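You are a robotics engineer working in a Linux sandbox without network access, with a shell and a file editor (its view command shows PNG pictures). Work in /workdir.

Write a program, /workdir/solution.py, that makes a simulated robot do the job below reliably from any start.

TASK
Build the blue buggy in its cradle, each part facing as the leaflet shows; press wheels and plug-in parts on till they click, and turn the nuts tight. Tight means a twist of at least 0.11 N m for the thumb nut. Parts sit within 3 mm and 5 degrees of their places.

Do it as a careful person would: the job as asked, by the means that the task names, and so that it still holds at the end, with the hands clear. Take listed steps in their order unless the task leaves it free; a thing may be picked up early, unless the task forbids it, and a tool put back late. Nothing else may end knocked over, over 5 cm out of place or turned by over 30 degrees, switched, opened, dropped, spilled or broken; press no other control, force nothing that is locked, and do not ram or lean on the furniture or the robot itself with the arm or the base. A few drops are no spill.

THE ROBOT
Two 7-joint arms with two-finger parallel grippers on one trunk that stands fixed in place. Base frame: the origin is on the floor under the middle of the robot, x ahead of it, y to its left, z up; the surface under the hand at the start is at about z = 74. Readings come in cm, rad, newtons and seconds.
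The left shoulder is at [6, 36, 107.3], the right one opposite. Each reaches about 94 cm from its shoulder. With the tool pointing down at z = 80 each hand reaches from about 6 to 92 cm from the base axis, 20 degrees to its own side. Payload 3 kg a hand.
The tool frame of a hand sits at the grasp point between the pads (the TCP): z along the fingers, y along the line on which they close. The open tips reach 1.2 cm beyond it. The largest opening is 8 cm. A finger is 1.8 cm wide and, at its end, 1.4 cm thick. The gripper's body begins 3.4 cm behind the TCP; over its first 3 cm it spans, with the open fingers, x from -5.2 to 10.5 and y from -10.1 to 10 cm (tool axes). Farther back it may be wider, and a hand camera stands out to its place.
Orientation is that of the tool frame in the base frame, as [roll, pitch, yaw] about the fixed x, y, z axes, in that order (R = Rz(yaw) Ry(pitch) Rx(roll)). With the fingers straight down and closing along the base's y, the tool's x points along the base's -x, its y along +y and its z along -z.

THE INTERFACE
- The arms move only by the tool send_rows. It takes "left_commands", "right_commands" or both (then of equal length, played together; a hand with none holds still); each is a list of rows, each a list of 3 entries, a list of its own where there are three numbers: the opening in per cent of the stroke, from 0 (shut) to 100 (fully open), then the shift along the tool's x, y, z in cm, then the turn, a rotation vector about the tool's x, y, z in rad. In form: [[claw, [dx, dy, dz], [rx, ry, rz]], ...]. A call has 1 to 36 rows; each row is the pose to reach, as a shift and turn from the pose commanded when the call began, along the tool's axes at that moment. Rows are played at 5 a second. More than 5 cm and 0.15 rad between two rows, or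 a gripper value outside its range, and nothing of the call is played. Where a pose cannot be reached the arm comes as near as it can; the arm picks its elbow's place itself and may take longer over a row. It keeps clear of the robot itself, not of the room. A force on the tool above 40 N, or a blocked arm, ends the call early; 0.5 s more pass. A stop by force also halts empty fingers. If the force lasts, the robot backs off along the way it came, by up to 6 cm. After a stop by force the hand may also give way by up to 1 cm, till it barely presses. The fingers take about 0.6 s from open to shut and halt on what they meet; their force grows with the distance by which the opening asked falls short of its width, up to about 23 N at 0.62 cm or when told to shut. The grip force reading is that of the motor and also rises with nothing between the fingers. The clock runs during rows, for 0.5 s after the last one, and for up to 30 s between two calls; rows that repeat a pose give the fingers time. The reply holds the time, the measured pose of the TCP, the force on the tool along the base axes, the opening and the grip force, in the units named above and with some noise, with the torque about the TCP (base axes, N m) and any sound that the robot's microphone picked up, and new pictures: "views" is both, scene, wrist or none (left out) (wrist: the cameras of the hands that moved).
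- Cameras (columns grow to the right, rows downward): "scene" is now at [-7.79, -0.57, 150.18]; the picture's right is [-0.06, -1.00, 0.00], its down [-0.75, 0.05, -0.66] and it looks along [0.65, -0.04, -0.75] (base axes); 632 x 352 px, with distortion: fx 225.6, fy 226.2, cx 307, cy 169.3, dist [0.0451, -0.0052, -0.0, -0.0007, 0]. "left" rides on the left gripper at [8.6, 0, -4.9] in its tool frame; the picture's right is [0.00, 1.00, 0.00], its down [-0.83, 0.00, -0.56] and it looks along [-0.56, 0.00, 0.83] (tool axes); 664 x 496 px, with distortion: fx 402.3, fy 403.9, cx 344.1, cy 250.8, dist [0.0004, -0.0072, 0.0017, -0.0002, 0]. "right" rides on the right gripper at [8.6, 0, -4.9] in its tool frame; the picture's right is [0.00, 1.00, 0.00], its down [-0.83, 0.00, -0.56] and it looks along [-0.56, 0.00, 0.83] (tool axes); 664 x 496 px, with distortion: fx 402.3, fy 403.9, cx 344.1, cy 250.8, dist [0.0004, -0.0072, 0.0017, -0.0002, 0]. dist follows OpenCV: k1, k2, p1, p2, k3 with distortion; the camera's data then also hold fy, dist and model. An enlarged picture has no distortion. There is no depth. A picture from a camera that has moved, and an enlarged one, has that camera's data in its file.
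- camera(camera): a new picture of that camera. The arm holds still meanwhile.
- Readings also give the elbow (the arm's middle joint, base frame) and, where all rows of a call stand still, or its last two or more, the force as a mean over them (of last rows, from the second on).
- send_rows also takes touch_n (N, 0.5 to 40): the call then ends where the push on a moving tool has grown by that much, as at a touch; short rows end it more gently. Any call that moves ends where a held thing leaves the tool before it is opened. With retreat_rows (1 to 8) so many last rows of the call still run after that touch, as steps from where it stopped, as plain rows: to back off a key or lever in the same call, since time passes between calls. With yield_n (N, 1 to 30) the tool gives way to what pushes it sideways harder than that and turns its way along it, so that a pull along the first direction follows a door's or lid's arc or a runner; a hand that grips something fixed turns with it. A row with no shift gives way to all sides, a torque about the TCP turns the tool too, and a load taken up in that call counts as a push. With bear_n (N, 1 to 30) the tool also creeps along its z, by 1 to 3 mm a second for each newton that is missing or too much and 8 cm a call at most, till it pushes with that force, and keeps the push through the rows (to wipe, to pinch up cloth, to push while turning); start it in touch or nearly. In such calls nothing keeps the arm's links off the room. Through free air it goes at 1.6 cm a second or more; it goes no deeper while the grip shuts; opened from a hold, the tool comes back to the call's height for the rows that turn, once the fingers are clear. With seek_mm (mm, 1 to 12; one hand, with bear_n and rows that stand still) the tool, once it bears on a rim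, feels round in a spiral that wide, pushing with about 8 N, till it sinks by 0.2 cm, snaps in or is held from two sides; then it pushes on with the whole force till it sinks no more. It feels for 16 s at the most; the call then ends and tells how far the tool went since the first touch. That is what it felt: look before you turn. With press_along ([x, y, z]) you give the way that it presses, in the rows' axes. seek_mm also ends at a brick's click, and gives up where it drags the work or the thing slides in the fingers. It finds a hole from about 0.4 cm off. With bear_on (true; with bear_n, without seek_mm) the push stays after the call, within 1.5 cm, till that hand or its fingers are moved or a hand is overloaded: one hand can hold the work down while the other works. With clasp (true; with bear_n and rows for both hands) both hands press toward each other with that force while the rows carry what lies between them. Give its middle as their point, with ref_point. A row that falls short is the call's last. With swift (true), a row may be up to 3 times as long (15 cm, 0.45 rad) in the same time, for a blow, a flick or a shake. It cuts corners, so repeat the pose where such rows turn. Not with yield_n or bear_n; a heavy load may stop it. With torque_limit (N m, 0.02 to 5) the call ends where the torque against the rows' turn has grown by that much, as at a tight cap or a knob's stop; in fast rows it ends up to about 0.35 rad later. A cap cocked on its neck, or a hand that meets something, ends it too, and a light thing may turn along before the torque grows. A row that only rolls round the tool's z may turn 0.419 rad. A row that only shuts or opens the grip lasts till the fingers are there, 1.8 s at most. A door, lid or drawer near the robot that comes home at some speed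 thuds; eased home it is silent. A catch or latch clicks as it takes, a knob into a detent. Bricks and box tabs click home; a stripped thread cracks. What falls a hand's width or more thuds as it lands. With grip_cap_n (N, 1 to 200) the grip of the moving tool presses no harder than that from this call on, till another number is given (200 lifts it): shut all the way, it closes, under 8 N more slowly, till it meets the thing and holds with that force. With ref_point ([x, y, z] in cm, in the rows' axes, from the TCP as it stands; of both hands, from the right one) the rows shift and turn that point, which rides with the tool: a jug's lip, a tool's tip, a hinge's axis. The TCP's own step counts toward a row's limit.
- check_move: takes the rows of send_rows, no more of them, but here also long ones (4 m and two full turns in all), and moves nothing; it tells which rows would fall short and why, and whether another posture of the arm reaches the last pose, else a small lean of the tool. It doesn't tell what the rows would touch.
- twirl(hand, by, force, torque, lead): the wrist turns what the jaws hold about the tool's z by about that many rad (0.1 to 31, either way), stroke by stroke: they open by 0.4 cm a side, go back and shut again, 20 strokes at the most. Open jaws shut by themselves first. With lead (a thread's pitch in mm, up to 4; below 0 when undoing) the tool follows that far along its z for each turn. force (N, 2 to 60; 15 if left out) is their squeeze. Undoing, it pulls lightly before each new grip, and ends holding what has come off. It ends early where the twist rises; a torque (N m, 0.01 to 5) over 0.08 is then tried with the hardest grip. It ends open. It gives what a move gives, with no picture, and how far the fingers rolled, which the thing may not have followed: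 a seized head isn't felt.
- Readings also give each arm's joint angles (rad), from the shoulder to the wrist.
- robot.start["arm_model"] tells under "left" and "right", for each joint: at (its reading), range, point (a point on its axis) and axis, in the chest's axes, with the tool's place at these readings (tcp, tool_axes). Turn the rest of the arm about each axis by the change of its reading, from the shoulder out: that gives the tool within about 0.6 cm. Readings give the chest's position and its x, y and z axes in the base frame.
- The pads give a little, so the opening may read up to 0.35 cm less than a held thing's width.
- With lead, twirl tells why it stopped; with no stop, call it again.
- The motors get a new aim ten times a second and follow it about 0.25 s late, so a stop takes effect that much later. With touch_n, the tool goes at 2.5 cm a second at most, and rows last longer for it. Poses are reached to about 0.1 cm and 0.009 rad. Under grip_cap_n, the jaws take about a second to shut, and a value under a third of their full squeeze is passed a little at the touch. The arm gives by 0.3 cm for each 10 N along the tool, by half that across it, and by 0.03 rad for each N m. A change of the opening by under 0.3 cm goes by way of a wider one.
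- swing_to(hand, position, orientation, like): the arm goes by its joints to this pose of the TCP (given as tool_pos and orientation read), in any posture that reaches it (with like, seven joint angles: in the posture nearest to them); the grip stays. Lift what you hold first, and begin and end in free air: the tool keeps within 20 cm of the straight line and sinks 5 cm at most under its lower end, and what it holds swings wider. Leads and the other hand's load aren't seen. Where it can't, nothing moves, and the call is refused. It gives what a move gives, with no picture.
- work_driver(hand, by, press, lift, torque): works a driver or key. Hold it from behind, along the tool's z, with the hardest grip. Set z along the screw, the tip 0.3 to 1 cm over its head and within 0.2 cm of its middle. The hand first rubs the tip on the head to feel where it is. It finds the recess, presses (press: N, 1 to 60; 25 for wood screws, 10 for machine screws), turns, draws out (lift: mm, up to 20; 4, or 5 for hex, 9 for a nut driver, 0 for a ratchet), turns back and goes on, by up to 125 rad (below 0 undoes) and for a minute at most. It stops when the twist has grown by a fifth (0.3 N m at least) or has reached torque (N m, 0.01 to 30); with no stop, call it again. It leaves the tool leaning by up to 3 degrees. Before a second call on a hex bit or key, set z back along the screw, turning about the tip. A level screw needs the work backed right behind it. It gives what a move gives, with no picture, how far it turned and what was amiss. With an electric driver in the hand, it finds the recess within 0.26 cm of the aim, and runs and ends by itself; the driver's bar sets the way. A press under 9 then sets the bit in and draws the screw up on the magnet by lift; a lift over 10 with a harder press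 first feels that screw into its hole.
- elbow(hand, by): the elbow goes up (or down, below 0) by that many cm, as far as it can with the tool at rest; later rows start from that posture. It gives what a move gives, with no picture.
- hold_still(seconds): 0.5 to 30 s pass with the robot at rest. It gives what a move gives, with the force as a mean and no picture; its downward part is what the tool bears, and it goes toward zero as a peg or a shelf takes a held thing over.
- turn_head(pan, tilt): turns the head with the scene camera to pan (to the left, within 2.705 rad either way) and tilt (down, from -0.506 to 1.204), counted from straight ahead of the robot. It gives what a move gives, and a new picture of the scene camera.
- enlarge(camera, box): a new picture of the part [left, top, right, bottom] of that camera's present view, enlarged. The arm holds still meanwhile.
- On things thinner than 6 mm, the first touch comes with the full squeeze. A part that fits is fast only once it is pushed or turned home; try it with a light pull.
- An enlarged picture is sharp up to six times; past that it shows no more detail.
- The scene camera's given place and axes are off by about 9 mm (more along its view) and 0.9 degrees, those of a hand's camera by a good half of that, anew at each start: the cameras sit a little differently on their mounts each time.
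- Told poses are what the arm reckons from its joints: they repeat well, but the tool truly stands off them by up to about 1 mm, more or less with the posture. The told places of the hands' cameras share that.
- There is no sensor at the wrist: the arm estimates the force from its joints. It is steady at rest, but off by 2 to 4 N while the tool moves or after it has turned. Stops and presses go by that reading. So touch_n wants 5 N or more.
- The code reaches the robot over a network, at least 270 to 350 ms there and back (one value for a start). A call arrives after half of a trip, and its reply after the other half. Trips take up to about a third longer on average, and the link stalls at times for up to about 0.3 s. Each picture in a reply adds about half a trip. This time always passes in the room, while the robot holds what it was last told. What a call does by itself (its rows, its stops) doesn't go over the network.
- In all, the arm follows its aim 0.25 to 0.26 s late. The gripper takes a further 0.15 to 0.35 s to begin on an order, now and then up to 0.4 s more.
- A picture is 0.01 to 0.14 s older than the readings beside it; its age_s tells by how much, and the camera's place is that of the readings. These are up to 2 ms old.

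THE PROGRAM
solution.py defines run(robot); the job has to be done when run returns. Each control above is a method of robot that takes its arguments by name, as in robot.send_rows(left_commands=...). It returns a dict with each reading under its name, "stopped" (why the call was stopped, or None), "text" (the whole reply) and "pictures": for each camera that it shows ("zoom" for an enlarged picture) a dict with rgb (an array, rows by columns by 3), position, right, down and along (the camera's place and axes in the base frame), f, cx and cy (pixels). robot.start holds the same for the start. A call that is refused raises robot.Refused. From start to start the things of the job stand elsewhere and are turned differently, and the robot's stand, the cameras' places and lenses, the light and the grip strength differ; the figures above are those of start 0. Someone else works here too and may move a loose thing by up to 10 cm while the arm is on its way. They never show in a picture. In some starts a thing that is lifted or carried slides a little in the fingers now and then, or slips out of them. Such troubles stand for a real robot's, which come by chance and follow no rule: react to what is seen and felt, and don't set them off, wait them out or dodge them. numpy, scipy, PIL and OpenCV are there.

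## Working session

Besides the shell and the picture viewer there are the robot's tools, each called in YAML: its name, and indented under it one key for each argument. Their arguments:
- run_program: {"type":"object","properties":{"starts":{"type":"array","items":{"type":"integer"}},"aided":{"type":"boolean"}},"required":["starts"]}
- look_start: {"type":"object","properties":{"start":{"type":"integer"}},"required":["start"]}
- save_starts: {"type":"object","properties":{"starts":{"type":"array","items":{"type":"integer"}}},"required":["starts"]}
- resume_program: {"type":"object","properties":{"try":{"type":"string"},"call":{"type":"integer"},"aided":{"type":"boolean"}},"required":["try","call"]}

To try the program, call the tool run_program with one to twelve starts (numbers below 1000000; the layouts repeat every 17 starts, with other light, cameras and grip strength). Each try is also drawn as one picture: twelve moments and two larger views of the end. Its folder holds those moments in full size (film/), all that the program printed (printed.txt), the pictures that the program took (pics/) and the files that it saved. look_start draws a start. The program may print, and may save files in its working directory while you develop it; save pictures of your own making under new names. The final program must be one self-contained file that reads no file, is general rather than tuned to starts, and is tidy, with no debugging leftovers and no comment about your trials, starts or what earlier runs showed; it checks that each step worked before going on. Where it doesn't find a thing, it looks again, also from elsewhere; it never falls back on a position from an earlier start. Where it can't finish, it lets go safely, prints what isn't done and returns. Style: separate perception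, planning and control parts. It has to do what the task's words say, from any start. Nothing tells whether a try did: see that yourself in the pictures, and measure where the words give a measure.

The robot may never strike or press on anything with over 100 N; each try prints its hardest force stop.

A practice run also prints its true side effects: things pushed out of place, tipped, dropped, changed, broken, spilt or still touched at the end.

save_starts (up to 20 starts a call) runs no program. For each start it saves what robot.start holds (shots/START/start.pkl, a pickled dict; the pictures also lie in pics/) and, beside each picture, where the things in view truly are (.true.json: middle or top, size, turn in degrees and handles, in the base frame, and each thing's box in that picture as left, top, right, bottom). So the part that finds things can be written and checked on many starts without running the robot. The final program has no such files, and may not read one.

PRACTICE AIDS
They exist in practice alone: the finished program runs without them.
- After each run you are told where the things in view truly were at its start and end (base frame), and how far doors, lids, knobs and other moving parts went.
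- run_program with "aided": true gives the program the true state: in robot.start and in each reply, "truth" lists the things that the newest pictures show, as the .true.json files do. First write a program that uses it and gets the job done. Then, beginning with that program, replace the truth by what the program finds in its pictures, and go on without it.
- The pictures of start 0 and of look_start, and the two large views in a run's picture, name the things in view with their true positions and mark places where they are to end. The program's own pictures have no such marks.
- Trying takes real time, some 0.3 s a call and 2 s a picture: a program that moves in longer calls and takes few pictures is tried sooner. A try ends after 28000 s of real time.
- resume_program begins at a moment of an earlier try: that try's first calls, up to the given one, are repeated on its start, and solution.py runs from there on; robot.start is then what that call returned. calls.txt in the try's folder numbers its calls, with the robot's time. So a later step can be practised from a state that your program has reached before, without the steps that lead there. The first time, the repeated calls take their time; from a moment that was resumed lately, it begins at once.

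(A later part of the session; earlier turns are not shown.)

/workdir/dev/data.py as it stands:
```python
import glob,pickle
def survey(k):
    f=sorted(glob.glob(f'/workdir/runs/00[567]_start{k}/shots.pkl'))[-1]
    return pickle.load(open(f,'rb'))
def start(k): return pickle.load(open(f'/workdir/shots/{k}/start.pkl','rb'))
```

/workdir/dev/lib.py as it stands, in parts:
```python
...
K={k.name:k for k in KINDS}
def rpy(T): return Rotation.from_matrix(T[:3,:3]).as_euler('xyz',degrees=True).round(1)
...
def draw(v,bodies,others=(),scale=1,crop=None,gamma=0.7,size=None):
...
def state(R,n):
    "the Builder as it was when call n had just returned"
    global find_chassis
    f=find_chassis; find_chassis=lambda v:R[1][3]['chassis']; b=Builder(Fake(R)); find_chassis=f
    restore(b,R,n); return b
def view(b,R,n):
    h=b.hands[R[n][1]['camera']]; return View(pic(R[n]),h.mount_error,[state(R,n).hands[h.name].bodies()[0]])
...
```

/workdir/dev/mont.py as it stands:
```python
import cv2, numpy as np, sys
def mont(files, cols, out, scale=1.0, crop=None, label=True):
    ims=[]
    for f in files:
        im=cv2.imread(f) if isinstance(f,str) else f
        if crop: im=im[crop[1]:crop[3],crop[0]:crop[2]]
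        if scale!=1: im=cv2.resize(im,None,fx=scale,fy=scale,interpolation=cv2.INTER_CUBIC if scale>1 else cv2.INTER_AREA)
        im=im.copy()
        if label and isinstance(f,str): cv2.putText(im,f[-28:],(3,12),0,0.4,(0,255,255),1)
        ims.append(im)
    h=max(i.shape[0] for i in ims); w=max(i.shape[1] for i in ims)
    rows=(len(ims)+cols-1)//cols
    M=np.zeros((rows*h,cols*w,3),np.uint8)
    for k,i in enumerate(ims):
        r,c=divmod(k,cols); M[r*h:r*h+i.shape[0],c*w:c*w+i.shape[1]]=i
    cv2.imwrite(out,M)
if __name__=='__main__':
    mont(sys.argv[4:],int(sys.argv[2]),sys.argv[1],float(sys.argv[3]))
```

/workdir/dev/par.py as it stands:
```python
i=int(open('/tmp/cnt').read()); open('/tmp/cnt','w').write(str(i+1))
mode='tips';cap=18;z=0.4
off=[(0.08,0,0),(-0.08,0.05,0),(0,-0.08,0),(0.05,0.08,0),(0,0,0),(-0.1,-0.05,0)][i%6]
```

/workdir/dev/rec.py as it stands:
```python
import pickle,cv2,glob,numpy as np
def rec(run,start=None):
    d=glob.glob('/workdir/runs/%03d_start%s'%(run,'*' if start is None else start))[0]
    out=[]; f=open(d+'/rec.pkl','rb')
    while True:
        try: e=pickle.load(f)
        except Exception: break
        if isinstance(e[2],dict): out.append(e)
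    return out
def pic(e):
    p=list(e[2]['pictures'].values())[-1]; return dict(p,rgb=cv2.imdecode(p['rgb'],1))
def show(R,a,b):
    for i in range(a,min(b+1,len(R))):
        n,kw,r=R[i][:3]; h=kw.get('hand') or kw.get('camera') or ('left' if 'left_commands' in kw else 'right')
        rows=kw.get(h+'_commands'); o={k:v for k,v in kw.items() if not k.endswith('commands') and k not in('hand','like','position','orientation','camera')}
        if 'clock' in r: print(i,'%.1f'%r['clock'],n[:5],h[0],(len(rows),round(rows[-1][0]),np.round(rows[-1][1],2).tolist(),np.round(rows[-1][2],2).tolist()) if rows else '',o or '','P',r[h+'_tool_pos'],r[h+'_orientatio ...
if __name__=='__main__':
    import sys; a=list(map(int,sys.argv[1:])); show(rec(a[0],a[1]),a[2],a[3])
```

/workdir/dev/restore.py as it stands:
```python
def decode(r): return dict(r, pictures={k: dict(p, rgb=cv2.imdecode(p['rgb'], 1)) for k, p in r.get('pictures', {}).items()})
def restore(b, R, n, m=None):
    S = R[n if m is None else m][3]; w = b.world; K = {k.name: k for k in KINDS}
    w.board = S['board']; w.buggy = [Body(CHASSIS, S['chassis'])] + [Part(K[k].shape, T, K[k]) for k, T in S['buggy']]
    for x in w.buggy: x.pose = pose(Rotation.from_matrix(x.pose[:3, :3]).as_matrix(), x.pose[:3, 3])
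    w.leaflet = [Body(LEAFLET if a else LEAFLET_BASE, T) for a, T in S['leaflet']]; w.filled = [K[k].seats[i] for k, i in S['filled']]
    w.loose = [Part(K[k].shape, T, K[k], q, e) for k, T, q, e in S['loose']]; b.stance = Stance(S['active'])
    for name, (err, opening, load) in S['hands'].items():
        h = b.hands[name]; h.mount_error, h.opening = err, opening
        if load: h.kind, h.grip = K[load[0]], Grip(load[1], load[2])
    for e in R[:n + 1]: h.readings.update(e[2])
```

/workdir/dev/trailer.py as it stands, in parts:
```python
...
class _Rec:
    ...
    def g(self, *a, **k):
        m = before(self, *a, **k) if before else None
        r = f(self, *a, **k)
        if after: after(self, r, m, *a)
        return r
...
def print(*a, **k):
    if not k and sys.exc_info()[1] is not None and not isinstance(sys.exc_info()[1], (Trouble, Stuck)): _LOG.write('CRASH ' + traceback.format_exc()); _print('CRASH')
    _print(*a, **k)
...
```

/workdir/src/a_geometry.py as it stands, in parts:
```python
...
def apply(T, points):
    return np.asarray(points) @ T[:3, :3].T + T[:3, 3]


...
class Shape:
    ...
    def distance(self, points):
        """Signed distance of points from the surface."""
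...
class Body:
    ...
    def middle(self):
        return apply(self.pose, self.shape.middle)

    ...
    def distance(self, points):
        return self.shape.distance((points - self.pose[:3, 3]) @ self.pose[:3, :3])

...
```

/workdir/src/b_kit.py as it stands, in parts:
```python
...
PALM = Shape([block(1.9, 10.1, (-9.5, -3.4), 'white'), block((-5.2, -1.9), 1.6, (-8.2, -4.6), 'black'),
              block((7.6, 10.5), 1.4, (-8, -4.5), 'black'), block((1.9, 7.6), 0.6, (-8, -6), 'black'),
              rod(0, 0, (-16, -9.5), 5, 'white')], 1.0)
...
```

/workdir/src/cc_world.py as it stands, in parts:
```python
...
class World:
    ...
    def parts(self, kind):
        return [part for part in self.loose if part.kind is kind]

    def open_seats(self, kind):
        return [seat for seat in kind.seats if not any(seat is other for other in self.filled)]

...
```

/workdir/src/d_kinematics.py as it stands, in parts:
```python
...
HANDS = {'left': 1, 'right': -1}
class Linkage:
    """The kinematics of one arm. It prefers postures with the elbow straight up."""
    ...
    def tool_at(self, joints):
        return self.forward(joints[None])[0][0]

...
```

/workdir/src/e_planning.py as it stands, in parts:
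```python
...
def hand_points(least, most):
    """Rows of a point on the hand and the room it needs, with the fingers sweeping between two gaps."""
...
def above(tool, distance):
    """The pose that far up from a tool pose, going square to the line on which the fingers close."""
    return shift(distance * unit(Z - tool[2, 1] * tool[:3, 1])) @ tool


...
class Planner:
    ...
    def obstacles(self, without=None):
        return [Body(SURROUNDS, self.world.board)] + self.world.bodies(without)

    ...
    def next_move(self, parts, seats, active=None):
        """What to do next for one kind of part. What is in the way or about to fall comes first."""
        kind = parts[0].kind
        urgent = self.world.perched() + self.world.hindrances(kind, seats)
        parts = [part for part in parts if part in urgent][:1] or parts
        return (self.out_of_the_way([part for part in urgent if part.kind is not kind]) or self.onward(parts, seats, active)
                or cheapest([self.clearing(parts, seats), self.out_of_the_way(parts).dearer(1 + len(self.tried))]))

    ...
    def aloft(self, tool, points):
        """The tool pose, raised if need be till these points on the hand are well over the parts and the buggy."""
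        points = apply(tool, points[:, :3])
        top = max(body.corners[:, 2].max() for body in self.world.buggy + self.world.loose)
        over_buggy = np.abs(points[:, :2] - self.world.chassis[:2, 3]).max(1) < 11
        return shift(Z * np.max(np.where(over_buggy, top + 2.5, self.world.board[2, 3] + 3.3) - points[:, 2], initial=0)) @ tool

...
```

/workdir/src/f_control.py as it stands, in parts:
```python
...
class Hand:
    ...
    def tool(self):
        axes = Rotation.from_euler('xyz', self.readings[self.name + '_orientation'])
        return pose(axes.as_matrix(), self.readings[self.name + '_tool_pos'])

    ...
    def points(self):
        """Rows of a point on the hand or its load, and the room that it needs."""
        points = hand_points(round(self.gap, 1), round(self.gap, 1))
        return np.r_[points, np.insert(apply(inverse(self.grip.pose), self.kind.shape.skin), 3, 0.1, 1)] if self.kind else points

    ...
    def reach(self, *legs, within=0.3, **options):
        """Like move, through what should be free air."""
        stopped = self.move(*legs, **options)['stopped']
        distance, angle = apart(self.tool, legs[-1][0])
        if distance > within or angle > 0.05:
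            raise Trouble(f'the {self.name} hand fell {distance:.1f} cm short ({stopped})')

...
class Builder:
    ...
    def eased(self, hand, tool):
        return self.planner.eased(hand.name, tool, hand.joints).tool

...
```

```bash
cd /workdir; cat src/b_kit.py | sed -n 1,190p
```

```text
# ======================================================================================
# The kit
# ======================================================================================
# A part's axes are those that it has on the finished buggy: x to the rear and z up. Seats
# are given from the middle of the top of the chassis plate.

# A paint, relative to the grey mat under the same light: log brightness, its spread,
# (R - G) and (G - B) as shares of R + G + B, and the spread of its saturation.
PAINTS = {
    'mat': (-0.03, 0.16, 0.002, 0.003, 0.008), 'wood': (0.13, 0.22, 0.103, 0.106, 0.008),
    'paper': (0.42, 0.3, 0.031, 0.03, 0.02), 'white': (0.1, 0.45, 0.042, 0.045, 0.02),
    'black': (-1.45, 0.5, 0.008, -0.01, 0.01), 'steel': (-0.1, 0.45, 0.026, 0.02, 0.02),
    'yellow': (-0.12, 0.4, 0.123, 0.3, 0.03), 'brass': (-0.25, 0.45, 0.148, 0.257, 0.02),
    'red': (-0.42, 0.32, 0.35, 0.03, 0.11), 'green': (-0.72, 0.35, -0.18, 0.18, 0.08),
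    'teal': (-0.55, 0.4, -0.22, 0.03, 0.04), 'blue': (-0.1, 0.25, -0.14, -0.208, 0.03),
    'amber': (0.38, 0.22, 0.062, 0.14, 0.035)}
PAINT_NAMES = list(PAINTS)
SIDES = (1, -1)
POSTS = [(x, y) for x in (5.8, -5.8) for y in (3.6, -3.6)]
TABLE_HEIGHT = 74.0
TABLE_LEVEL, BOARD_LEVEL, DECK_LEVEL = -4.4, -2.6, 4.2

TABLE = Shape([block((-20, 50), 62, (TABLE_LEVEL - 3, TABLE_LEVEL), 'wood')])
SURROUNDS = Shape([block(90, (65, 90), 90, 'wood'), block(90, (-90, -63), (-9, 28), 'wood')])
BOARD = Shape(
    [block((-15, 17), 34, (BOARD_LEVEL - 0.02, BOARD_LEVEL), 'mat'),
     block((-15, 17), 34, (TABLE_LEVEL, BOARD_LEVEL - 0.02), 'wood', outlined=False)], 1.5)
CRADLE = Shape(
    [block(6.6, 3.6, (BOARD_LEVEL, -0.4), 'wood')]
    + [block((7.2 * s, 7.7 * s), 1.5, (BOARD_LEVEL, 0), 'wood') for s in SIDES]
    + [block((2.05, 4.45), (5 * s, 5.5 * s), (BOARD_LEVEL, 0), 'wood') for s in SIDES], 0.6)
PEGS = Shape([rod(x, y, (BOARD_LEVEL, BOARD_LEVEL + 0.8), 0.24, 'wood')
              for x, y in [(-7.5, 21), (-7.5, -21), *itertools.product((1.5, 6.5), (24, 28.5))]])
LEAFLET = Shape([block((0, 0.3), 21, (0.4, 30.1), 'paper'), block((0, 2), 20, (0.4, 27), 'paper', outlined=False)], 1.5)
LEAFLET_FOOT = Shape([block((0, 0.3), 21, (0.4, 4), 'paper'), block((0.1, 0.2), 25, (-3, 4), 'wood')])
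LEAFLET_BASE = Shape([block((0, 16), 21.3, (0, 0.3), 'paper')])
LEAFLET_LEAN = turn(29.5 * DEG * Y)

CHASSIS = Shape(
    [block(7, 4.8, (-0.4, 0), 'blue', fillet=0.08), block((-6.2, -5.55), 0.3, (0, 0.02), 'white', outlined=False)]
    + [rod(x, y, (-0.2, 5.2), 0.23, 'steel', fillet=0.15) for x, y in POSTS]
    + [solid for s in SIDES for solid in (
        block(4.91, (1.26 * s, 1.5 * s), (0, 0.8), 'black'),
        block((4.66 * s, 4.91 * s), 1.5, (0, 0.8), 'black'),
        block((-4.0, -0.1), (2.27 * s, 2.57 * s), (0, 1.48), 'black'),
        block((-4.0, -0.1), (4.58 * s, 4.8 * s), (0, 0.6), 'black'),
        block((-4.26, -3.96), (2.27 * s, 4.8 * s), (0, 0.9), 'black'),
        block((2.55, 2.85), (2.27 * s, 4.8 * s), (0, 0.9), 'black'))], 0.5)
DECK = Shape(
    [block(7, 4.8, (-0.4, 0), 'blue', fillet=0.06), block((-3.8, -3.35), 0.25, (0, 0.02), 'white', outlined=False),
     block((-0.9, 2.9), 0.7, (0, 0.5), 'black'), block((-0.5, 2.5), 0.4, (0.5, 1.1), 'black'),
     block((-6.1, -5.5), 1, (0, 0.6), 'black')]
    + [block(1.8, (4.0 * s, 4.4 * s), (0, 0.6), 'black') for s in SIDES]
    + [block((-3.7, 1.9), (2.87 * s, 4.27 * s), (-1.95, -0.4), 'black') for s in SIDES]
    + [rod(x, y, (0, 0.005), 0.29, 'black') for x, y in POSTS], 0.5)
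MOTOR = Shape(
    [block((-3.2, 0.6), 0.95, 1.1, 'yellow', fillet=0.2), block((0.6, 2.7), 0.8, 1, 'steel', fillet=0.45),
     block((2.7, 3.2), 0.7, 0.9, 'black', fillet=0.2),
     rod(-2.1, (0.95, 1.35), 0, 0.43, 'yellow'), rod(-2.1, (1.25, 2.15), 0, 0.27, 'white', fillet=0.1)], 0.3)
BATTERY = Shape([block(4.6, 1.2, 1.65, 'white', fillet=0.25)], 0.4)
SPACER = Shape([rod(0, 0, (-1.9, 1.9), 0.6, 'white'), rod(0, 0, (-1.905, 1.905), 0.27, 'black')], 0.2)
NUT = Shape([rod(0, 0, (0.3, 1.2), 1, 'brass'), rod(0, 0, (0, 0.3), 0.6, 'brass'),
             rod(0, 0, (1, 1.205), 0.28, 'black'), rod(0, 0, (-0.005, 0.2), 0.33, 'black')], 0.2)
WHEEL = Shape([rod(0, 0, (0.4, 1.4), 2.9, 'black'), rod(0, 0, (0.395, 1.405), 2.4, 'yellow'),
               rod(0, 0, (1, 1.41), 0.6, 'black'), rod(0, 0, (0, 0.4), 0.65, 'yellow'),
               rod(0, 0, (-0.005, 0.2), 0.33, 'black')], 0.35)
COMPUTER = Shape(
    [block(3.3, 2.1, (0.8, 0.96), 'green'), block((1.95, 3.25), 0.7, (0.96, 1.7), 'steel'),
     block((-1.8, 1.0), 0.6, (0.96, 1.4), 'black'), block((-1.5, 0.7), 0.3, (1.4, 2.0), 'black'),
     block((-3, -2.1), 0.55, (0.96, 1.1), 'black'), block(1.74, 0.64, (0.1, 0.8), 'black')]
    + [block((-3.1, 1.9), (1.82 * s, 2.1 * s), (0.96, 1.8), 'black') for s in SIDES]
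    + [rod(2.9 * a, 1.7 * b, (0, 0.8), 0.21, 'brass') for a in SIDES for b in SIDES], 0.3)
DRIVER = Shape(
    [block(2.2, 1.7, (0.8, 0.96), 'red'), block((-2.05, -1.35), 1.2, (0.96, 1.8), 'blue'),
     block(0.8, 0.8, (0.96, 2.3), 'steel'), block(1.38, 0.58, (0, 0.8), 'black')]
    + [rod(1.6, 0.9 * s, (0.96, 1.7), 0.32, 'black') for s in SIDES], 0.25)
SENSOR = Shape(
    [block(0.45, 2.2, (0.8, 2.9), 'teal', fillet=0.1), block((-0.78, 0.58), 1.38, (0, 0.8), 'black')]
    + [solid for s in SIDES for solid in (rod((-1.05, -0.45), 1.25 * s, 1.85, 0.75, 'steel'),
                                          rod((-1.06, -1), 1.25 * s, 1.85, 0.6, 'black'))], 0.25)
STRIP = Shape(
    [block(2.8, 0.55, (0.8, 1.6), 'white', fillet=0.12), block(2.18, 0.58, (0, 0.8), 'white')]
    + [block((x - 0.25, x + 0.25), 0.25, (1.6, 1.63), 'amber', outlined=False) for x in (-2.1, -0.7, 0.7, 2.1)], 0.25)


@dataclass
class Pinch:
    """A spot at which the pads can take a part, and how far past that spot the fingertips may reach."""
    centre: tuple
    axis: np.ndarray
    width: float
    bites: tuple
    cost: float = 0.0


def spins(count):
    """Evenly spaced turns about z."""
    return np.array([turn(Z * 2 * np.pi * k / count) for k in range(count)])


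@dataclass(eq=False)
class Kind:
    """A kind of part: how it looks, where the fingers may take it and how it goes on.

    travel is the length over which it goes home and thread the last of that, which takes turning.
    twins are the turns that leave it as it is. A squat part rights itself if it is set down askew.
    lettering is the height of the print on the sides of a part that has no other up and down.
    ledge is the width of a pinch beside which the open fingertips can press on the part.
    """
    name: str
    shape: Shape
    paint: str
    seats: list
    pinches: list
    travel: float
    joint: str = 'rests'
    twins: np.ndarray = field(default_factory=lambda: spins(1))
    squat: bool = False
    lettering: float = 0.0
    thread: float = 0.0
    ledge: float = 0.0

    def outward(self, seat):
        """The direction in which the part would come off a seat."""
        return seat[:3, 2] if abs(seat[2, 2]) < 0.5 else Z

    def standing(self, seat):
        """The turn in which the part best stands on the board on its way to a seat."""
        return OVER if seat[2, 2] < -0.5 else np.eye(4)


OVER = turn(np.pi * X)
ROUND = spins(24)
KINDS = [
    Kind('motor', MOTOR, 'yellow', [shift((-0.705, 3.575, 1.1)), shift((-0.705, -3.575, 1.1)) @ OVER],
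         [Pinch((x, 0, 0.85 * s), Y, 1.9, (0.3, 0.13), cost) for x, cost in ((-2.2, 0.1), (-1.1, 0), (-0.3, 0.1)) for s in SIDES]
         + [Pinch((0, 0, 0), X, 6.4, (0.5,), 0.5), Pinch((-1.1, 0, 0), Z, 2.2, (0.5,), 0.5)],
         1.5, squat=True),
    Kind('battery', BATTERY, 'white', [shift((0, 0, 1.65))],
         [Pinch((x, 0, 1.15 * s), Y, 2.4, (0.4, 0.2), 0.15 * abs(x)) for x in (0, 2, -2) for s in SIDES]
         + [Pinch((2 * s, 0, 0), Z, 3.3, (0.6,), 0.3) for s in SIDES],
         2.3, twins=spins(2), lettering=0.3),
    Kind('spacer', SPACER, 'white', [shift((x, y, 1.9)) for x, y in POSTS],
         [Pinch((0, 0, 1.2), Y, 1.2, (0.8, 0.4))],
         5.2, twins=np.r_[ROUND, ROUND @ OVER]),
    Kind('deck', DECK, 'blue', [shift((0, 0, DECK_LEVEL))],
         [Pinch((x, 0, 0.3), Y, 1.4, (0.15,), 0.3 * x) for x in (0.1, 1.1, 2.1)] + [Pinch((1, 0, 0.3), X, 3.8, (0.15,), 0.6)]
         + [Pinch((0, 3.57 * s, -1.3), Y, 1.4, (0.5,), 0.5) for s in SIDES],
         1.6),
    Kind('nut', NUT, 'brass', [shift((x, y, DECK_LEVEL)) for x, y in POSTS],
         [Pinch((0, 0, 0.75), Y, 2, (0.45, 0.2, -0.03))],
         1.0, 'screws', ROUND, squat=True, thread=0.48),
    Kind('wheel', WHEEL, 'yellow', [shift((-2.805, 4.9 * s, 1.1)) @ turn(-s * np.pi / 2 * X) for s in SIDES],
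         [Pinch((0, 0, 0.9), Y, 5.8, (0.55, 0.35))],
         0.85, 'clicks', ROUND, squat=True),
    Kind('computer', COMPUTER, 'green', [shift((1, 0, 4.7))],
         [Pinch((0, 0, 1.35), Y, 4.2, (0.6, 0.3)), Pinch((0, 0, 0.9), X, 6.6, (0.5,), 0.6)],
         0.6, 'clicks', squat=True),
    Kind('driver', DRIVER, 'red', [shift((0.6, 0, 6.1))],
         [Pinch((0, 0, 1.8), Y, 1.6, (0.5, 0.25)), Pinch((0, 0, 0.88), Y, 3.4, (0.25,), 0.5),
          Pinch((0, 0, 0.88), X, 4.4, (0.3,), 0.5), Pinch((0, 0, 0.35), Y, 1.16, (0.25,), 0.2)],
         0.6, 'clicks', ledge=1.6),
    Kind('sensor', SENSOR, 'teal', [shift((-5.7, 0, 4.25))],
         [Pinch((-0.05, 0, 2.2), Y, 4.4, (0.65, 0.4))] + [Pinch((-0.3, s, 1.9), X, 1.5, (0.55,), 0.6) for s in SIDES],
         0.6, 'clicks'),
    Kind('strip', STRIP, 'white', [shift((0, 4.2 * s, 4.25)) for s in SIDES],
         [Pinch((x, 0, 1.15), Y, 1.16, (0.5, 0.25), 0.3 * abs(x)) for x in (0, 2, -2)]
         + [Pinch((0, 0, 1.23), X, 5.6, (0.5,), 0.3)],
         0.6, 'clicks', spins(2), squat=True)]


def finger_thickness(z):
    return np.interp(z, (-2.9, 1.2), (2.65, 1.4))


@functools.cache
def fingers(gap):
    """The two fingers in the tool frame, that far apart."""
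    return Shape([block(0.9, (gap / 2 * s, (gap / 2 + finger_thickness(np.mean(z))) * s), z, 'black')
                  for s in SIDES for z in ((0.4, 1.2), (-1.2, 0.4), (-3.4, -1.2))])


PALM = Shape([block(1.9, 10.1, (-9.5, -3.4), 'white'), block((-5.2, -1.9), 1.6, (-8.2, -4.6), 'black'),
              block((7.6, 10.5), 1.4, (-8, -4.5), 'black'), block((1.9, 7.6), 0.6, (-8, -6), 'black'),
              rod(0, 0, (-16, -9.5), 5, 'white')], 1.0)
TRUNK = Shape([rod(0, 0, (0, 160), 10.5, 'white')])
HAND_BOUNDS = Shape([block((-7, 10.5), 10, (-35, 1.2), 'white')])
CAMERA_MOUNT = shift((8.6, 0, -4.9)) @ turn(-34.2 * DEG * Y) @ turn(90 * DEG * Z)
```

```bash
cd /workdir; ls runs/043*/route*.pkl; grep -n "route" dev/trailer.py; cat > /tmp/a.py <<'E'
exec(open('/workdir/dev/lib.py').read())
R=rec(43,223)
print(R[439][2]['text'][:1000])
for n in (436,437,439,440): print(n,R[n][2]['left_joint angles'],R[n][2]['left_elbow'])
b=state(R,438)
print(b.world.board[:3,3],rpy(b.world.board))
for p in b.world.loose: print(p.kind.name,p.middle,rpy(p.pose))
b=state(R,439); h=b.hands['left']
P=apply(h.tool,hand_points(7.05,7.05)[:,:3]); print('lowest',P[:,2].min())
for body in b.planner.obstacles(): print(type(body).__name__, body.middle.round(1), body.distance(P).min().round(2), P[body.distance(P).argmin()])
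v=view(state(R,438),R,438)
cv2.imwrite('/workdir/dev/v.png',draw(v,state(R,439).world.loose,scale=1.3))
E
rm -f dev/v.png; python /tmp/a.py
```

```text
72:_wrap(Planner, 'route', None, lambda s, r, m, *a: r or len(a) > 5 or pickle.dump((_S['n'], _snap(), a[:4]), open('route%d.pkl' % _S['n'], 'wb')))
clock: 1211.0
left_tool_pos: [27.67, 41.94, 75.56]
left_orientation: [-3.142, -0.592, 2.604]
left_force: [-0.9, -0.5, 1.5]
left_wrist_torque: [0.03, -0.25, -0.12]
left_finger_gap: 7.05
left_grasp_force: 0.1
left_joint angles: [-0.159, 0.258, 0.016, 2.854, -0.656, 0.618, -0.028]
left_elbow: [21.81, 38.4, 135.8]
right_tool_pos: [31.01, -42.98, 118.01]
right_orientation: [-3.138, 0.0, -3.136]
right_force: [0.7, -1.0, 0.0]
right_wrist_torque: [0.06, 0.33, 0.08]
right_finger_gap: 2.37
right_grasp_force: 0.1
right_joint angles: [-0.272, -0.976, 0.002, 2.583, -0.002, 1.534, -0.276]
right_elbow: [-14.7, -30.2, 131.8]
left joints allow a turn about the tool's z of: [3.84, -3.316]
chest position: [0.01, -0.0, 107.29]
chest axes: [[1.0, 0.0, -0.0001], [0.0, 1.0, 0.0], [0.0001, 0.0, 1.0]]
head pan, tilt: [0.054, 0.965]
stops so far: 1, the hardest at 40 N
stopped in row 9 (left hand): the force on the tool passed its limit at 40 N (the readings are from after the stop); the commanded pose is now t
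436 [-0.15, -0.086, 0.073, 2.936, -0.443, 0.838, -0.234] [11.49, 36.2, 139.49]
437 [-0.162, 0.028, 0.065, 2.92, -0.511, 0.754, -0.168] [15.11, 36.89, 138.71]
439 [-0.159, 0.258, 0.016, 2.854, -0.656, 0.618, -0.028] [21.81, 38.4, 135.8]
440 [-0.159, 0.258, 0.016, 2.854, -0.658, 0.616, -0.028] [21.81, 38.4, 135.8]
[43.    6.06 78.31] [ 0.  -0.1 -0.1]
strip [27.98 41.71 74.5 ] [-89.9   0.1  58.9]
lowest 74.06032413436029
Body [43.   6.1 78.3] 20.76 [33.36 50.3  79.87]
Body [58.   6.  72.4] 0.15 [30.26 46.13 74.06]
Body [44.   6.1 74.8] 0.76 [34.13 39.33 76.48]
Body [43.   6.1 77. ] 22.21 [28.16 29.89 81.96]
Body [42.5  9.8 76.1] 9.19 [33.26 34.81 81.33]
Body [72.4 -1.9 86.7] 33.11 [39.14 35.68 86.06]
Body [72.  -1.8 74.1] 32.83 [39.14 35.68 86.06]
Body [43.1  6.2 80.8] 20.72 [28.16 29.89 81.96]
Part [42.3  2.  79.5] 28.49 [28.16 29.89 81.96]
Part [42.5 10.4 79.5] 21.69 [28.16 29.89 81.96]
Part [43.1  6.2 80.1] 24.7 [28.16 29.89 81.96]
Part [48.9  9.7 80.3] 26.24 [37.21 33.42 86.4 ]
Part [48.8  2.5 80.3] 32.65 [36.37 32.95 86.72]
Part [37.3  9.9 80.3] 21.42 [28.16 29.89 81.96]
Part [37.2  2.7 80.3] 28.07 [28.16 29.89 81.96]
Part [43.1  6.2 82.2] 20.42 [28.16 29.89 81.96]
Part [48.9  9.6 83.2] 25.64 [37.21 33.42 86.4 ]
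Part [48.8  2.4 83.2] 32.07 [36.37 32.95 86.72]
Part [37.2  2.7 83.2] 27.69 [28.16 29.89 81.96]
Part [37.3  9.9 83.2] 21.04 [28.16 29.89 81.96]
Part [40.2  0.6 79.5] 30.38 [28.16 29.89 81.96]
Part [40.4 11.8 79.5] 19.78 [28.16 29.89 81.96]
Part [44.1  6.1 84.1] 25.07 [28.66 30.17 82.38]
Part [43.7  6.1 85.7] 25.55 [35.49 32.67 87.13]
Part [37.1  6.3 84.1] 23.19 [28.16 29.89 81.96]
Part [43.   2.  83.5] 29.89 [28.16 29.89 81.96]
Part [28.  41.7 74.5] 0.69 [26.13 38.75 74.41]ls: cannot access 'runs/043*/route*.pkl': No such file or directory
```

```bash
cd /workdir; python dev/rec.py 43 209 105 110 | cut -c1-200; cat > /tmp/a.py <<'E'
exec(open('/workdir/dev/lib.py').read())
for k,n,kind in ((209,106,'battery'),(206,284,'nut')):
    R=rec(43,k); b=state(R,n+1); pl=b.planner; w=b.world; kd=K[kind]
    print([(p.middle,rpy(p.pose)) for p in w.parts(kd)], len(pl.tried))
    if k==206: pl.tried=pl.tried[:-1]
    m=pl.next_move(w.parts(kd),w.open_seats(kd),'left')
    s=m.take; print(m.cost,s.hand,s.tool[:3,3],rpy(s.tool),s.joints,s.cost)
    h=b.hands[s.hand]
    hv=pl.eased(s.hand,above(s.tool,5),s.joints); print('hover',hv.cost,hv.joints,rpy(hv.tool))
    e=pl.eased(s.hand,above(s.tool,7),s.joints); print('7',e.cost,e.joints,rpy(e.tool))
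    al=pl.aloft(hv.tool,h.points()); g=pl.eased(s.hand,al,s.joints); print('aloft',al[:3,3],g.cost,g.joints,rpy(g.tool))
E
python /tmp/a.py
```

```text
105 235.9 swing r   P [48.58, 12.41, 90.4] [3.14, 0.097, -1.049] F [1.8, 1.4, 1.1] T 0.1 g 7.95 0.0 
107 240.9 swing r   P [51.58, -21.76, 111.89] [3.103, 0.058, -2.075] F [0.4, 0.7, 1.4] T 0.01 g 7.95 0.0 
108 243.9 swing r   P [31.02, -42.96, 117.99] [3.14, 0.0, -3.14] F [-1.3, -0.9, 1.8] T -0.1 g 7.95 0.0 
109 247.9 swing l   P [41.78, 10.38, 98.09] [-3.138, -0.037, -2.096] F [-1.9, 2.1, 0.8] T -0.08 g 2.77 0.0 
110 249.5 send_ l (1, 100, [0.0, 0.0, 0.0], [0.0, 0.0, 0.0])  P [41.78, 10.37, 98.08] [-3.138, -0.039, -2.098] F [-1.0, 1.8, 0.5] T -0.13 g 7.97 0.1 
[(array([45.76, 17.34, 76.91]), array([-90.1,   0. , 119.8]))] 0
2.1196324591066475 left [44.7  19.18 77.5 ] [-179.9  -11.3  -60.2] [0.56 0.37 0.   2.57 1.22 0.1  1.44] 1.4732904542840681
hover 0 [ 0.7   0.18 -0.18  2.68  0.85  0.17  1.78] [-179.9  -11.3  -60.2]
7 0 [ 0.74  0.11 -0.25  2.71  0.68  0.21  1.92] [-179.9  -11.3  -60.2]
aloft [44.7  19.18 87.04] inf [ 0.76  0.01 -0.31  2.74  0.48  0.26  1.98] [-179.9  -11.3  -60.2]
[(array([24.94, 30.33, 74.51]), array([-180. ,    0. ,   -5.9]))] 0
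8.249270406270726 left [24.79 30.52 75.57] [180.  -11.2 -50.9] [ 0.39  0.24 -0.    2.91  2.66  0.2  -0.01] 4.473020710125897
hover 0 [-0.74  0.3   1.09  2.82  2.54 -0.27  0.05] [173.2  -1.3 -50.2]
7 0 [-0.75  0.33  1.05  2.73  2.73 -0.43 -0.19] [169.8   3.7 -50.2]
aloft [24.79 30.52 83.13] inf [-0.84  0.19  1.07  2.77  2.76 -0.34 -0.47] [173.2  -1.3 -50.2]
```

```bash
cd /workdir; ls runs/043_start206 runs/043_start206/film; python - <<'E'
import cv2
im=cv2.imread('/workdir/runs/043_start206/film.png'); print(im.shape)
E
```

```text
runs/043_start206:
calls.txt
film
film.png
log.txt
pics
printed.txt
rec.pkl
solution.py

runs/043_start206/film:
00_0s.png
01_28s.png
02_89s.png
03_132s.png
04_166s.png
05_210s.png
06_277s.png
07_349s.png
08_437s.png
09_560s.png
10_736s.png
11_886s.png
(1000, 1280, 3)
```

View /workdir/runs/043_start206/film.png

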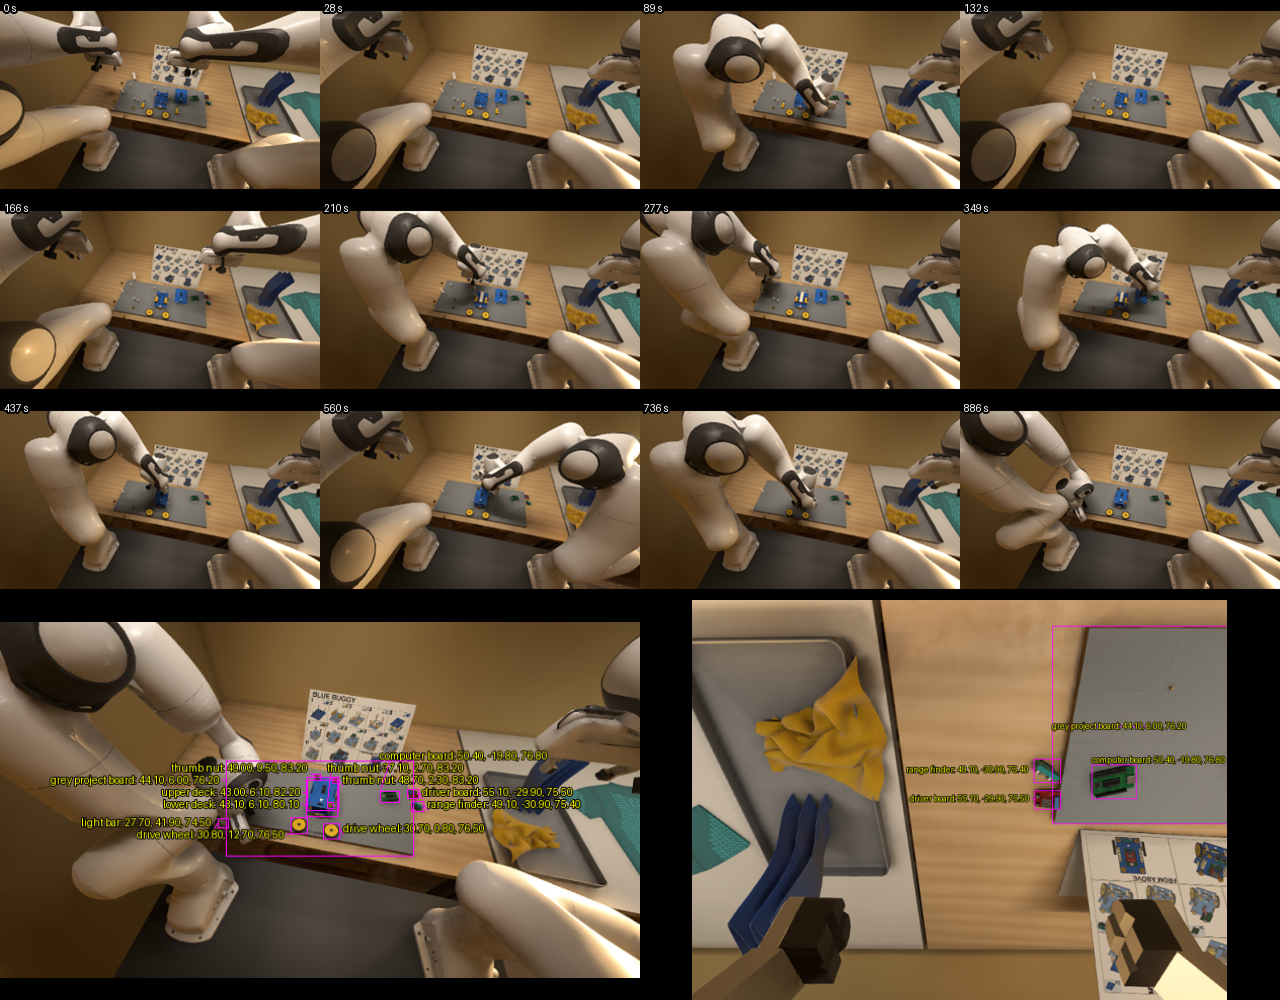

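```bash
cd /workdir; cat > dev/t52.py <<'E'
exec(open('/workdir/dev/lib.py').read())
import re,collections
rows=[];J=[]
for f in sorted(glob.glob('/workdir/runs/0[34]*/rec.pkl')):
    run,k=map(int,f.split('/')[3].split('_start'))
    try: R=rec(run,k)
    except Exception as e: continue
    if 'arm_model' not in R[0][2]: continue
    L={h:Linkage(R[0][2],h) for h in HANDS}
    for n,r in enumerate(R):
        rep=r[2]
        if not isinstance(rep,dict) or 'left_tool_pos' not in rep or r[0] not in('send_rows','swing_to'): continue
        h=r[1].get('hand') or ('left' if 'left_commands' in r[1] else 'right')
        q=np.array(rep[h+'_joint angles']); T=L[h].tool_at(q); P=apply(T,PALM.skin)
        d=np.linalg.norm(P[:,:2]-L[h].points[0,:2],axis=1); i=d.argmin()
        m=re.search(r'out of reach.*',rep['text'])
        rows.append((d[i],P[i,2],run,k,n,h,r[0],m and m.group(0)[50:130],q.round(1)))
rows.sort(key=lambda r:r[0])
for r in rows[:25]: print('%.1f z%.0f'%r[:2],*r[2:])
print(len(rows)); seen=set()
for r in rows:
    if r[7] and r[2:4] not in seen: print('%.1f z%.0f'%r[:2],*r[2:]); seen.add(r[2:4])
print(collections.Counter((r[2],r[3]) for r in rows if abs(r[8][4])>2))
E
python dev/t52.py
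```

```text
11.0 z84 30 47 331 right send_rows None [ 0.7  0.3 -0.1  2.9 -1.3  0.9  0.1]
11.0 z84 30 47 332 right send_rows None [ 0.7  0.3 -0.1  2.9 -1.3  0.9  0.1]
11.0 z81 43 206 305 left send_rows None [ 0.3  0.2  0.1  2.9  2.7  0.2 -3.2]
11.0 z80 30 64 369 right send_rows None [ 0.7  0.3 -0.1  2.9 -1.3  0.9  0.1]
11.0 z81 43 206 304 left send_rows None [ 0.3  0.2  0.1  2.9  2.7  0.2 -3.2]
11.0 z81 30 64 368 right send_rows None [ 0.7  0.3 -0.1  2.9 -1.3  0.9  0.1]
11.5 z85 43 206 307 left send_rows w 1 (row 1: the arm would meet the robot's body; short by 0.9 cm and 0.0 rad) [-1.1  0.2  1.4  2.9  2.6 -0.2 -3.2]
11.5 z85 43 206 308 left send_rows w 1 (row 1: the arm would meet the robot's body; short by 0.9 cm and 0.0 rad) [-1.1  0.2  1.4  2.9  2.6 -0.2 -3.2]
11.5 z85 43 206 309 left send_rows w 1 (row 1: the arm would meet the robot's body; short by 0.9 cm and 0.0 rad) [-1.1  0.2  1.4  2.9  2.6 -0.2 -3.2]
11.5 z85 43 206 310 left send_rows w 1 (row 1: the arm would meet the robot's body; short by 0.9 cm and 0.0 rad) [-1.1  0.2  1.4  2.9  2.6 -0.2 -3.2]
11.5 z85 43 206 311 left send_rows w 1 (row 1: the arm would meet the robot's body; short by 0.9 cm and 0.0 rad) [-1.1  0.2  1.4  2.9  2.6 -0.2 -3.2]
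11.5 z85 43 206 312 left send_rows w 1 (row 1: the arm would meet the robot's body; short by 0.9 cm and 0.0 rad) [-1.1  0.2  1.4  2.9  2.6 -0.2 -3.2]
11.5 z85 43 206 313 left send_rows w 1 (row 1: the arm would meet the robot's body; short by 0.9 cm and 0.0 rad) [-1.1  0.2  1.4  2.9  2.6 -0.2 -3.2]
11.5 z85 43 206 314 left send_rows w 1 (row 1: the arm would meet the robot's body; short by 0.9 cm and 0.0 rad) [-1.1  0.2  1.4  2.9  2.6 -0.2 -3.2]
11.5 z85 43 206 315 left send_rows w 1 (row 1: the arm would meet the robot's body; short by 0.9 cm and 0.0 rad) [-1.1  0.2  1.4  2.9  2.6 -0.2 -3.2]
11.5 z85 43 206 316 left send_rows w 1 (row 1: the arm would meet the robot's body; short by 0.9 cm and 0.0 rad) [-1.1  0.2  1.4  2.9  2.6 -0.2 -3.2]
11.5 z85 43 206 317 left send_rows w 1 (row 1: the arm would meet the robot's body; short by 0.9 cm and 0.0 rad) [-1.1  0.2  1.4  2.9  2.6 -0.2 -3.2]
11.5 z85 43 206 318 left send_rows w 1 (row 1: the arm would meet the robot's body; short by 0.9 cm and 0.0 rad) [-1.1  0.2  1.4  2.9  2.6 -0.2 -3.2]
11.5 z85 43 206 319 left send_rows w 1 (row 1: the arm would meet the robot's body; short by 0.9 cm and 0.0 rad) [-1.1  0.2  1.4  2.9  2.6 -0.2 -3.2]
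11.5 z85 43 206 320 left send_rows w 1 (row 1: the arm would meet the robot's body; short by 0.9 cm and 0.0 rad) [-1.1  0.2  1.4  2.9  2.6 -0.2 -3.2]
11.5 z85 43 206 321 left send_rows w 1 (row 1: the arm would meet the robot's body; short by 0.9 cm and 0.0 rad) [-1.1  0.2  1.4  2.9  2.6 -0.2 -3.2]
11.5 z85 43 206 322 left send_rows w 1 (row 1: the arm would meet the robot's body; short by 0.9 cm and 0.0 rad) [-1.1  0.2  1.4  2.9  2.6 -0.2 -3.2]
11.5 z112 43 205 405 left swing_to None [-0.2 -1.  -0.   2.9 -0.1  1.5 -0.3]
11.5 z85 43 206 306 left send_rows w 5 (row 5: the arm would meet the robot's body; short by 1.7 cm and 0.0 rad) [-1.1  0.2  1.4  2.9  2.6 -0.2 -3.2]
11.9 z85 43 206 302 left send_rows None [-0.8  0.3  1.1  2.8  2.5 -0.3 -3.1]
18266
11.5 z85 43 206 307 left send_rows w 1 (row 1: the arm would meet the robot's body; short by 0.9 cm and 0.0 rad) [-1.1  0.2  1.4  2.9  2.6 -0.2 -3.2]
Counter({(43, 206): 21, (33, 104): 6, (33, 101): 6, (30, 42): 5, (42, 212): 4, (34, 110): 4, (30, 35): 4, (43, 205): 4, (33, 103): 2, (43, 223): 2, (34, 121): 2, (43, 209): 2})
```

```bash
cd /workdir; cat dev/resume_head.py; cat /tmp/x.py 2>/dev/null | head -30; cat dev/build.sh; cat dev/opts.py; cat dev/t22.py
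```

```text
import sys; sys.path.insert(0,'/workdir/dev')
from rec import rec
K={k.name:k for k in KINDS}
exec(open('/workdir/dev/restore.py').read())
def resumed(robot,run,k,n,m=None):
    global find_chassis
    R=rec(run,k); live=robot.start; robot.start=decode(R[0][2]); find_chassis=lambda v:R[1][3]['chassis']; b=Builder(robot); restore(b,R,n,m)
    b.hands['left'].readings.update(live); return b,R[n+1][1]

def _run(robot):
    P={}; exec(open('/workdir/dev/par.py').read(),P)
    n={114:355,116:401}[_START]
    b,kw=resumed(robot,34,_START,n)
    name='left' if 'left_commands' in kw else 'right'; h=b.hands[name]
    def show(tag,r): print(tag, r.get('heard'), (r['stopped'] or '')[:18], h.tool[:3,3], h.force, 'gap', h.gap, r[name+'_grasp_force'])
    last=kw[name+'_commands'][-1]
    goal=shift(0.45*Z)@h.tool@shift(np.array(last[1]))@turn(np.array(last[2]))
    goal=shift(np.array(P.get('off',(0,0,0)),float))@goal
    print('goal',goal[:3,3])
    if P['mode']=='same':
        show('push',h.call('send_rows',**dict(kw,grip_cap_n=P['cap'])))
    if P['mode']=='steps':
        show('down',h.move((shift(0.6*Z)@goal,0.15),grip_cap_n=P['cap']))
        for z in np.arange(0.5,-0.9,-0.1):
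            r=h.move((shift(z*Z)@goal,0.06)); show('z%.1f'%z,r)
            if r.get('heard') or h.force[2]>14: break
    if P['mode']=='tips':
        show('down',h.move((shift(P['z']*Z)@goal,0.15),grip_cap_n=P['cap'],touch_n=9))
        h.set_fingers(2.0)
        show('tips',h.move((shift(-1.0*Z)@goal,0.08),touch_n=11))
    show('open',h.send([(2.5,0*Z,0*Z)]))
    show('up',h.send([(2.5,-1*Z,0*Z)]))
cd /workdir; export LC_ALL=C
if [ "$1" = final ]; then cat src/*.py > solution.py; else cat src/*.py dev/trailer.py > solution.py; fi
python -m py_compile solution.py && wc -l solution.py; rm -rf __pycache__ STOP
exec(open('/workdir/dev/lib.py').read())
def desc(s):
    T=s.tool; return '%s lean %2.0f w%.1f+%.1f c%.1f+%.1f'%(s.hand[0],np.arccos(np.clip(-T[2,2],-1,1))/DEG,s.grip.width,s.opening-s.grip.width,s.cost,s.grip.cost)
for k in map(int,sys.argv[2:]):
    c,err,b,l,P=pickle.load(open(f'/workdir/dev/stock{k}.pkl','rb'))
    w=World(c); w.leaflet=[Body(LEAFLET,l),Body(LEAFLET_BASE,l@inverse(LEAFLET_LEAN))]; w.loose=[Part(K[n].shape,T,K[n]) for n,T in P]
    pl=Planner(start_data(k),w); active=None; t0=time.time()
    for kind in KINDS:
        seats=list(kind.seats)
        for it in range(8):
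            parts=[p for p in w.loose if p.kind is kind]
            if not parts or not seats: break
            t=time.time(); m=pl.next_move(parts,seats,active)
            if not m.part: print(k,kind.name,'NO PLAN',[(p.middle,rpy(p.pose)) for p in parts],'%.1fs'%(time.time()-t)); break
            if m.cost>float(sys.argv[1]) or m.seat is None or m.give: print(k,m.part.kind.name,(m.part.middle-c[:3,3]).round(),'|',desc(m.take),'|',desc(m.leave),'SPOT' if m.seat is None else m.seat[:2,3],'HANDOVER %.1f'%m.give.cost if m.give else '','%.1fs'%(time.time()-t))
            active=m.leave.hand
            if m.seat is None: m.part.pose=Relief(w.fixtures(),c[:3,3]).settle(m.part.shape,levelled(m.part.shape,m.leave.tool@inverse(m.leave.grip.pose))[None])[0]
            else: w.loose.remove(m.part); seats=[s for s in seats if s is not m.seat]; w.buggy.append(Body(kind.shape,c@m.seat))
        for s in seats: w.buggy.append(Body(kind.shape,c@s))
        w.loose=[p for p in w.loose if p.kind is not kind]
    print(k,'%.0fs'%(time.time()-t0),flush=True)
```

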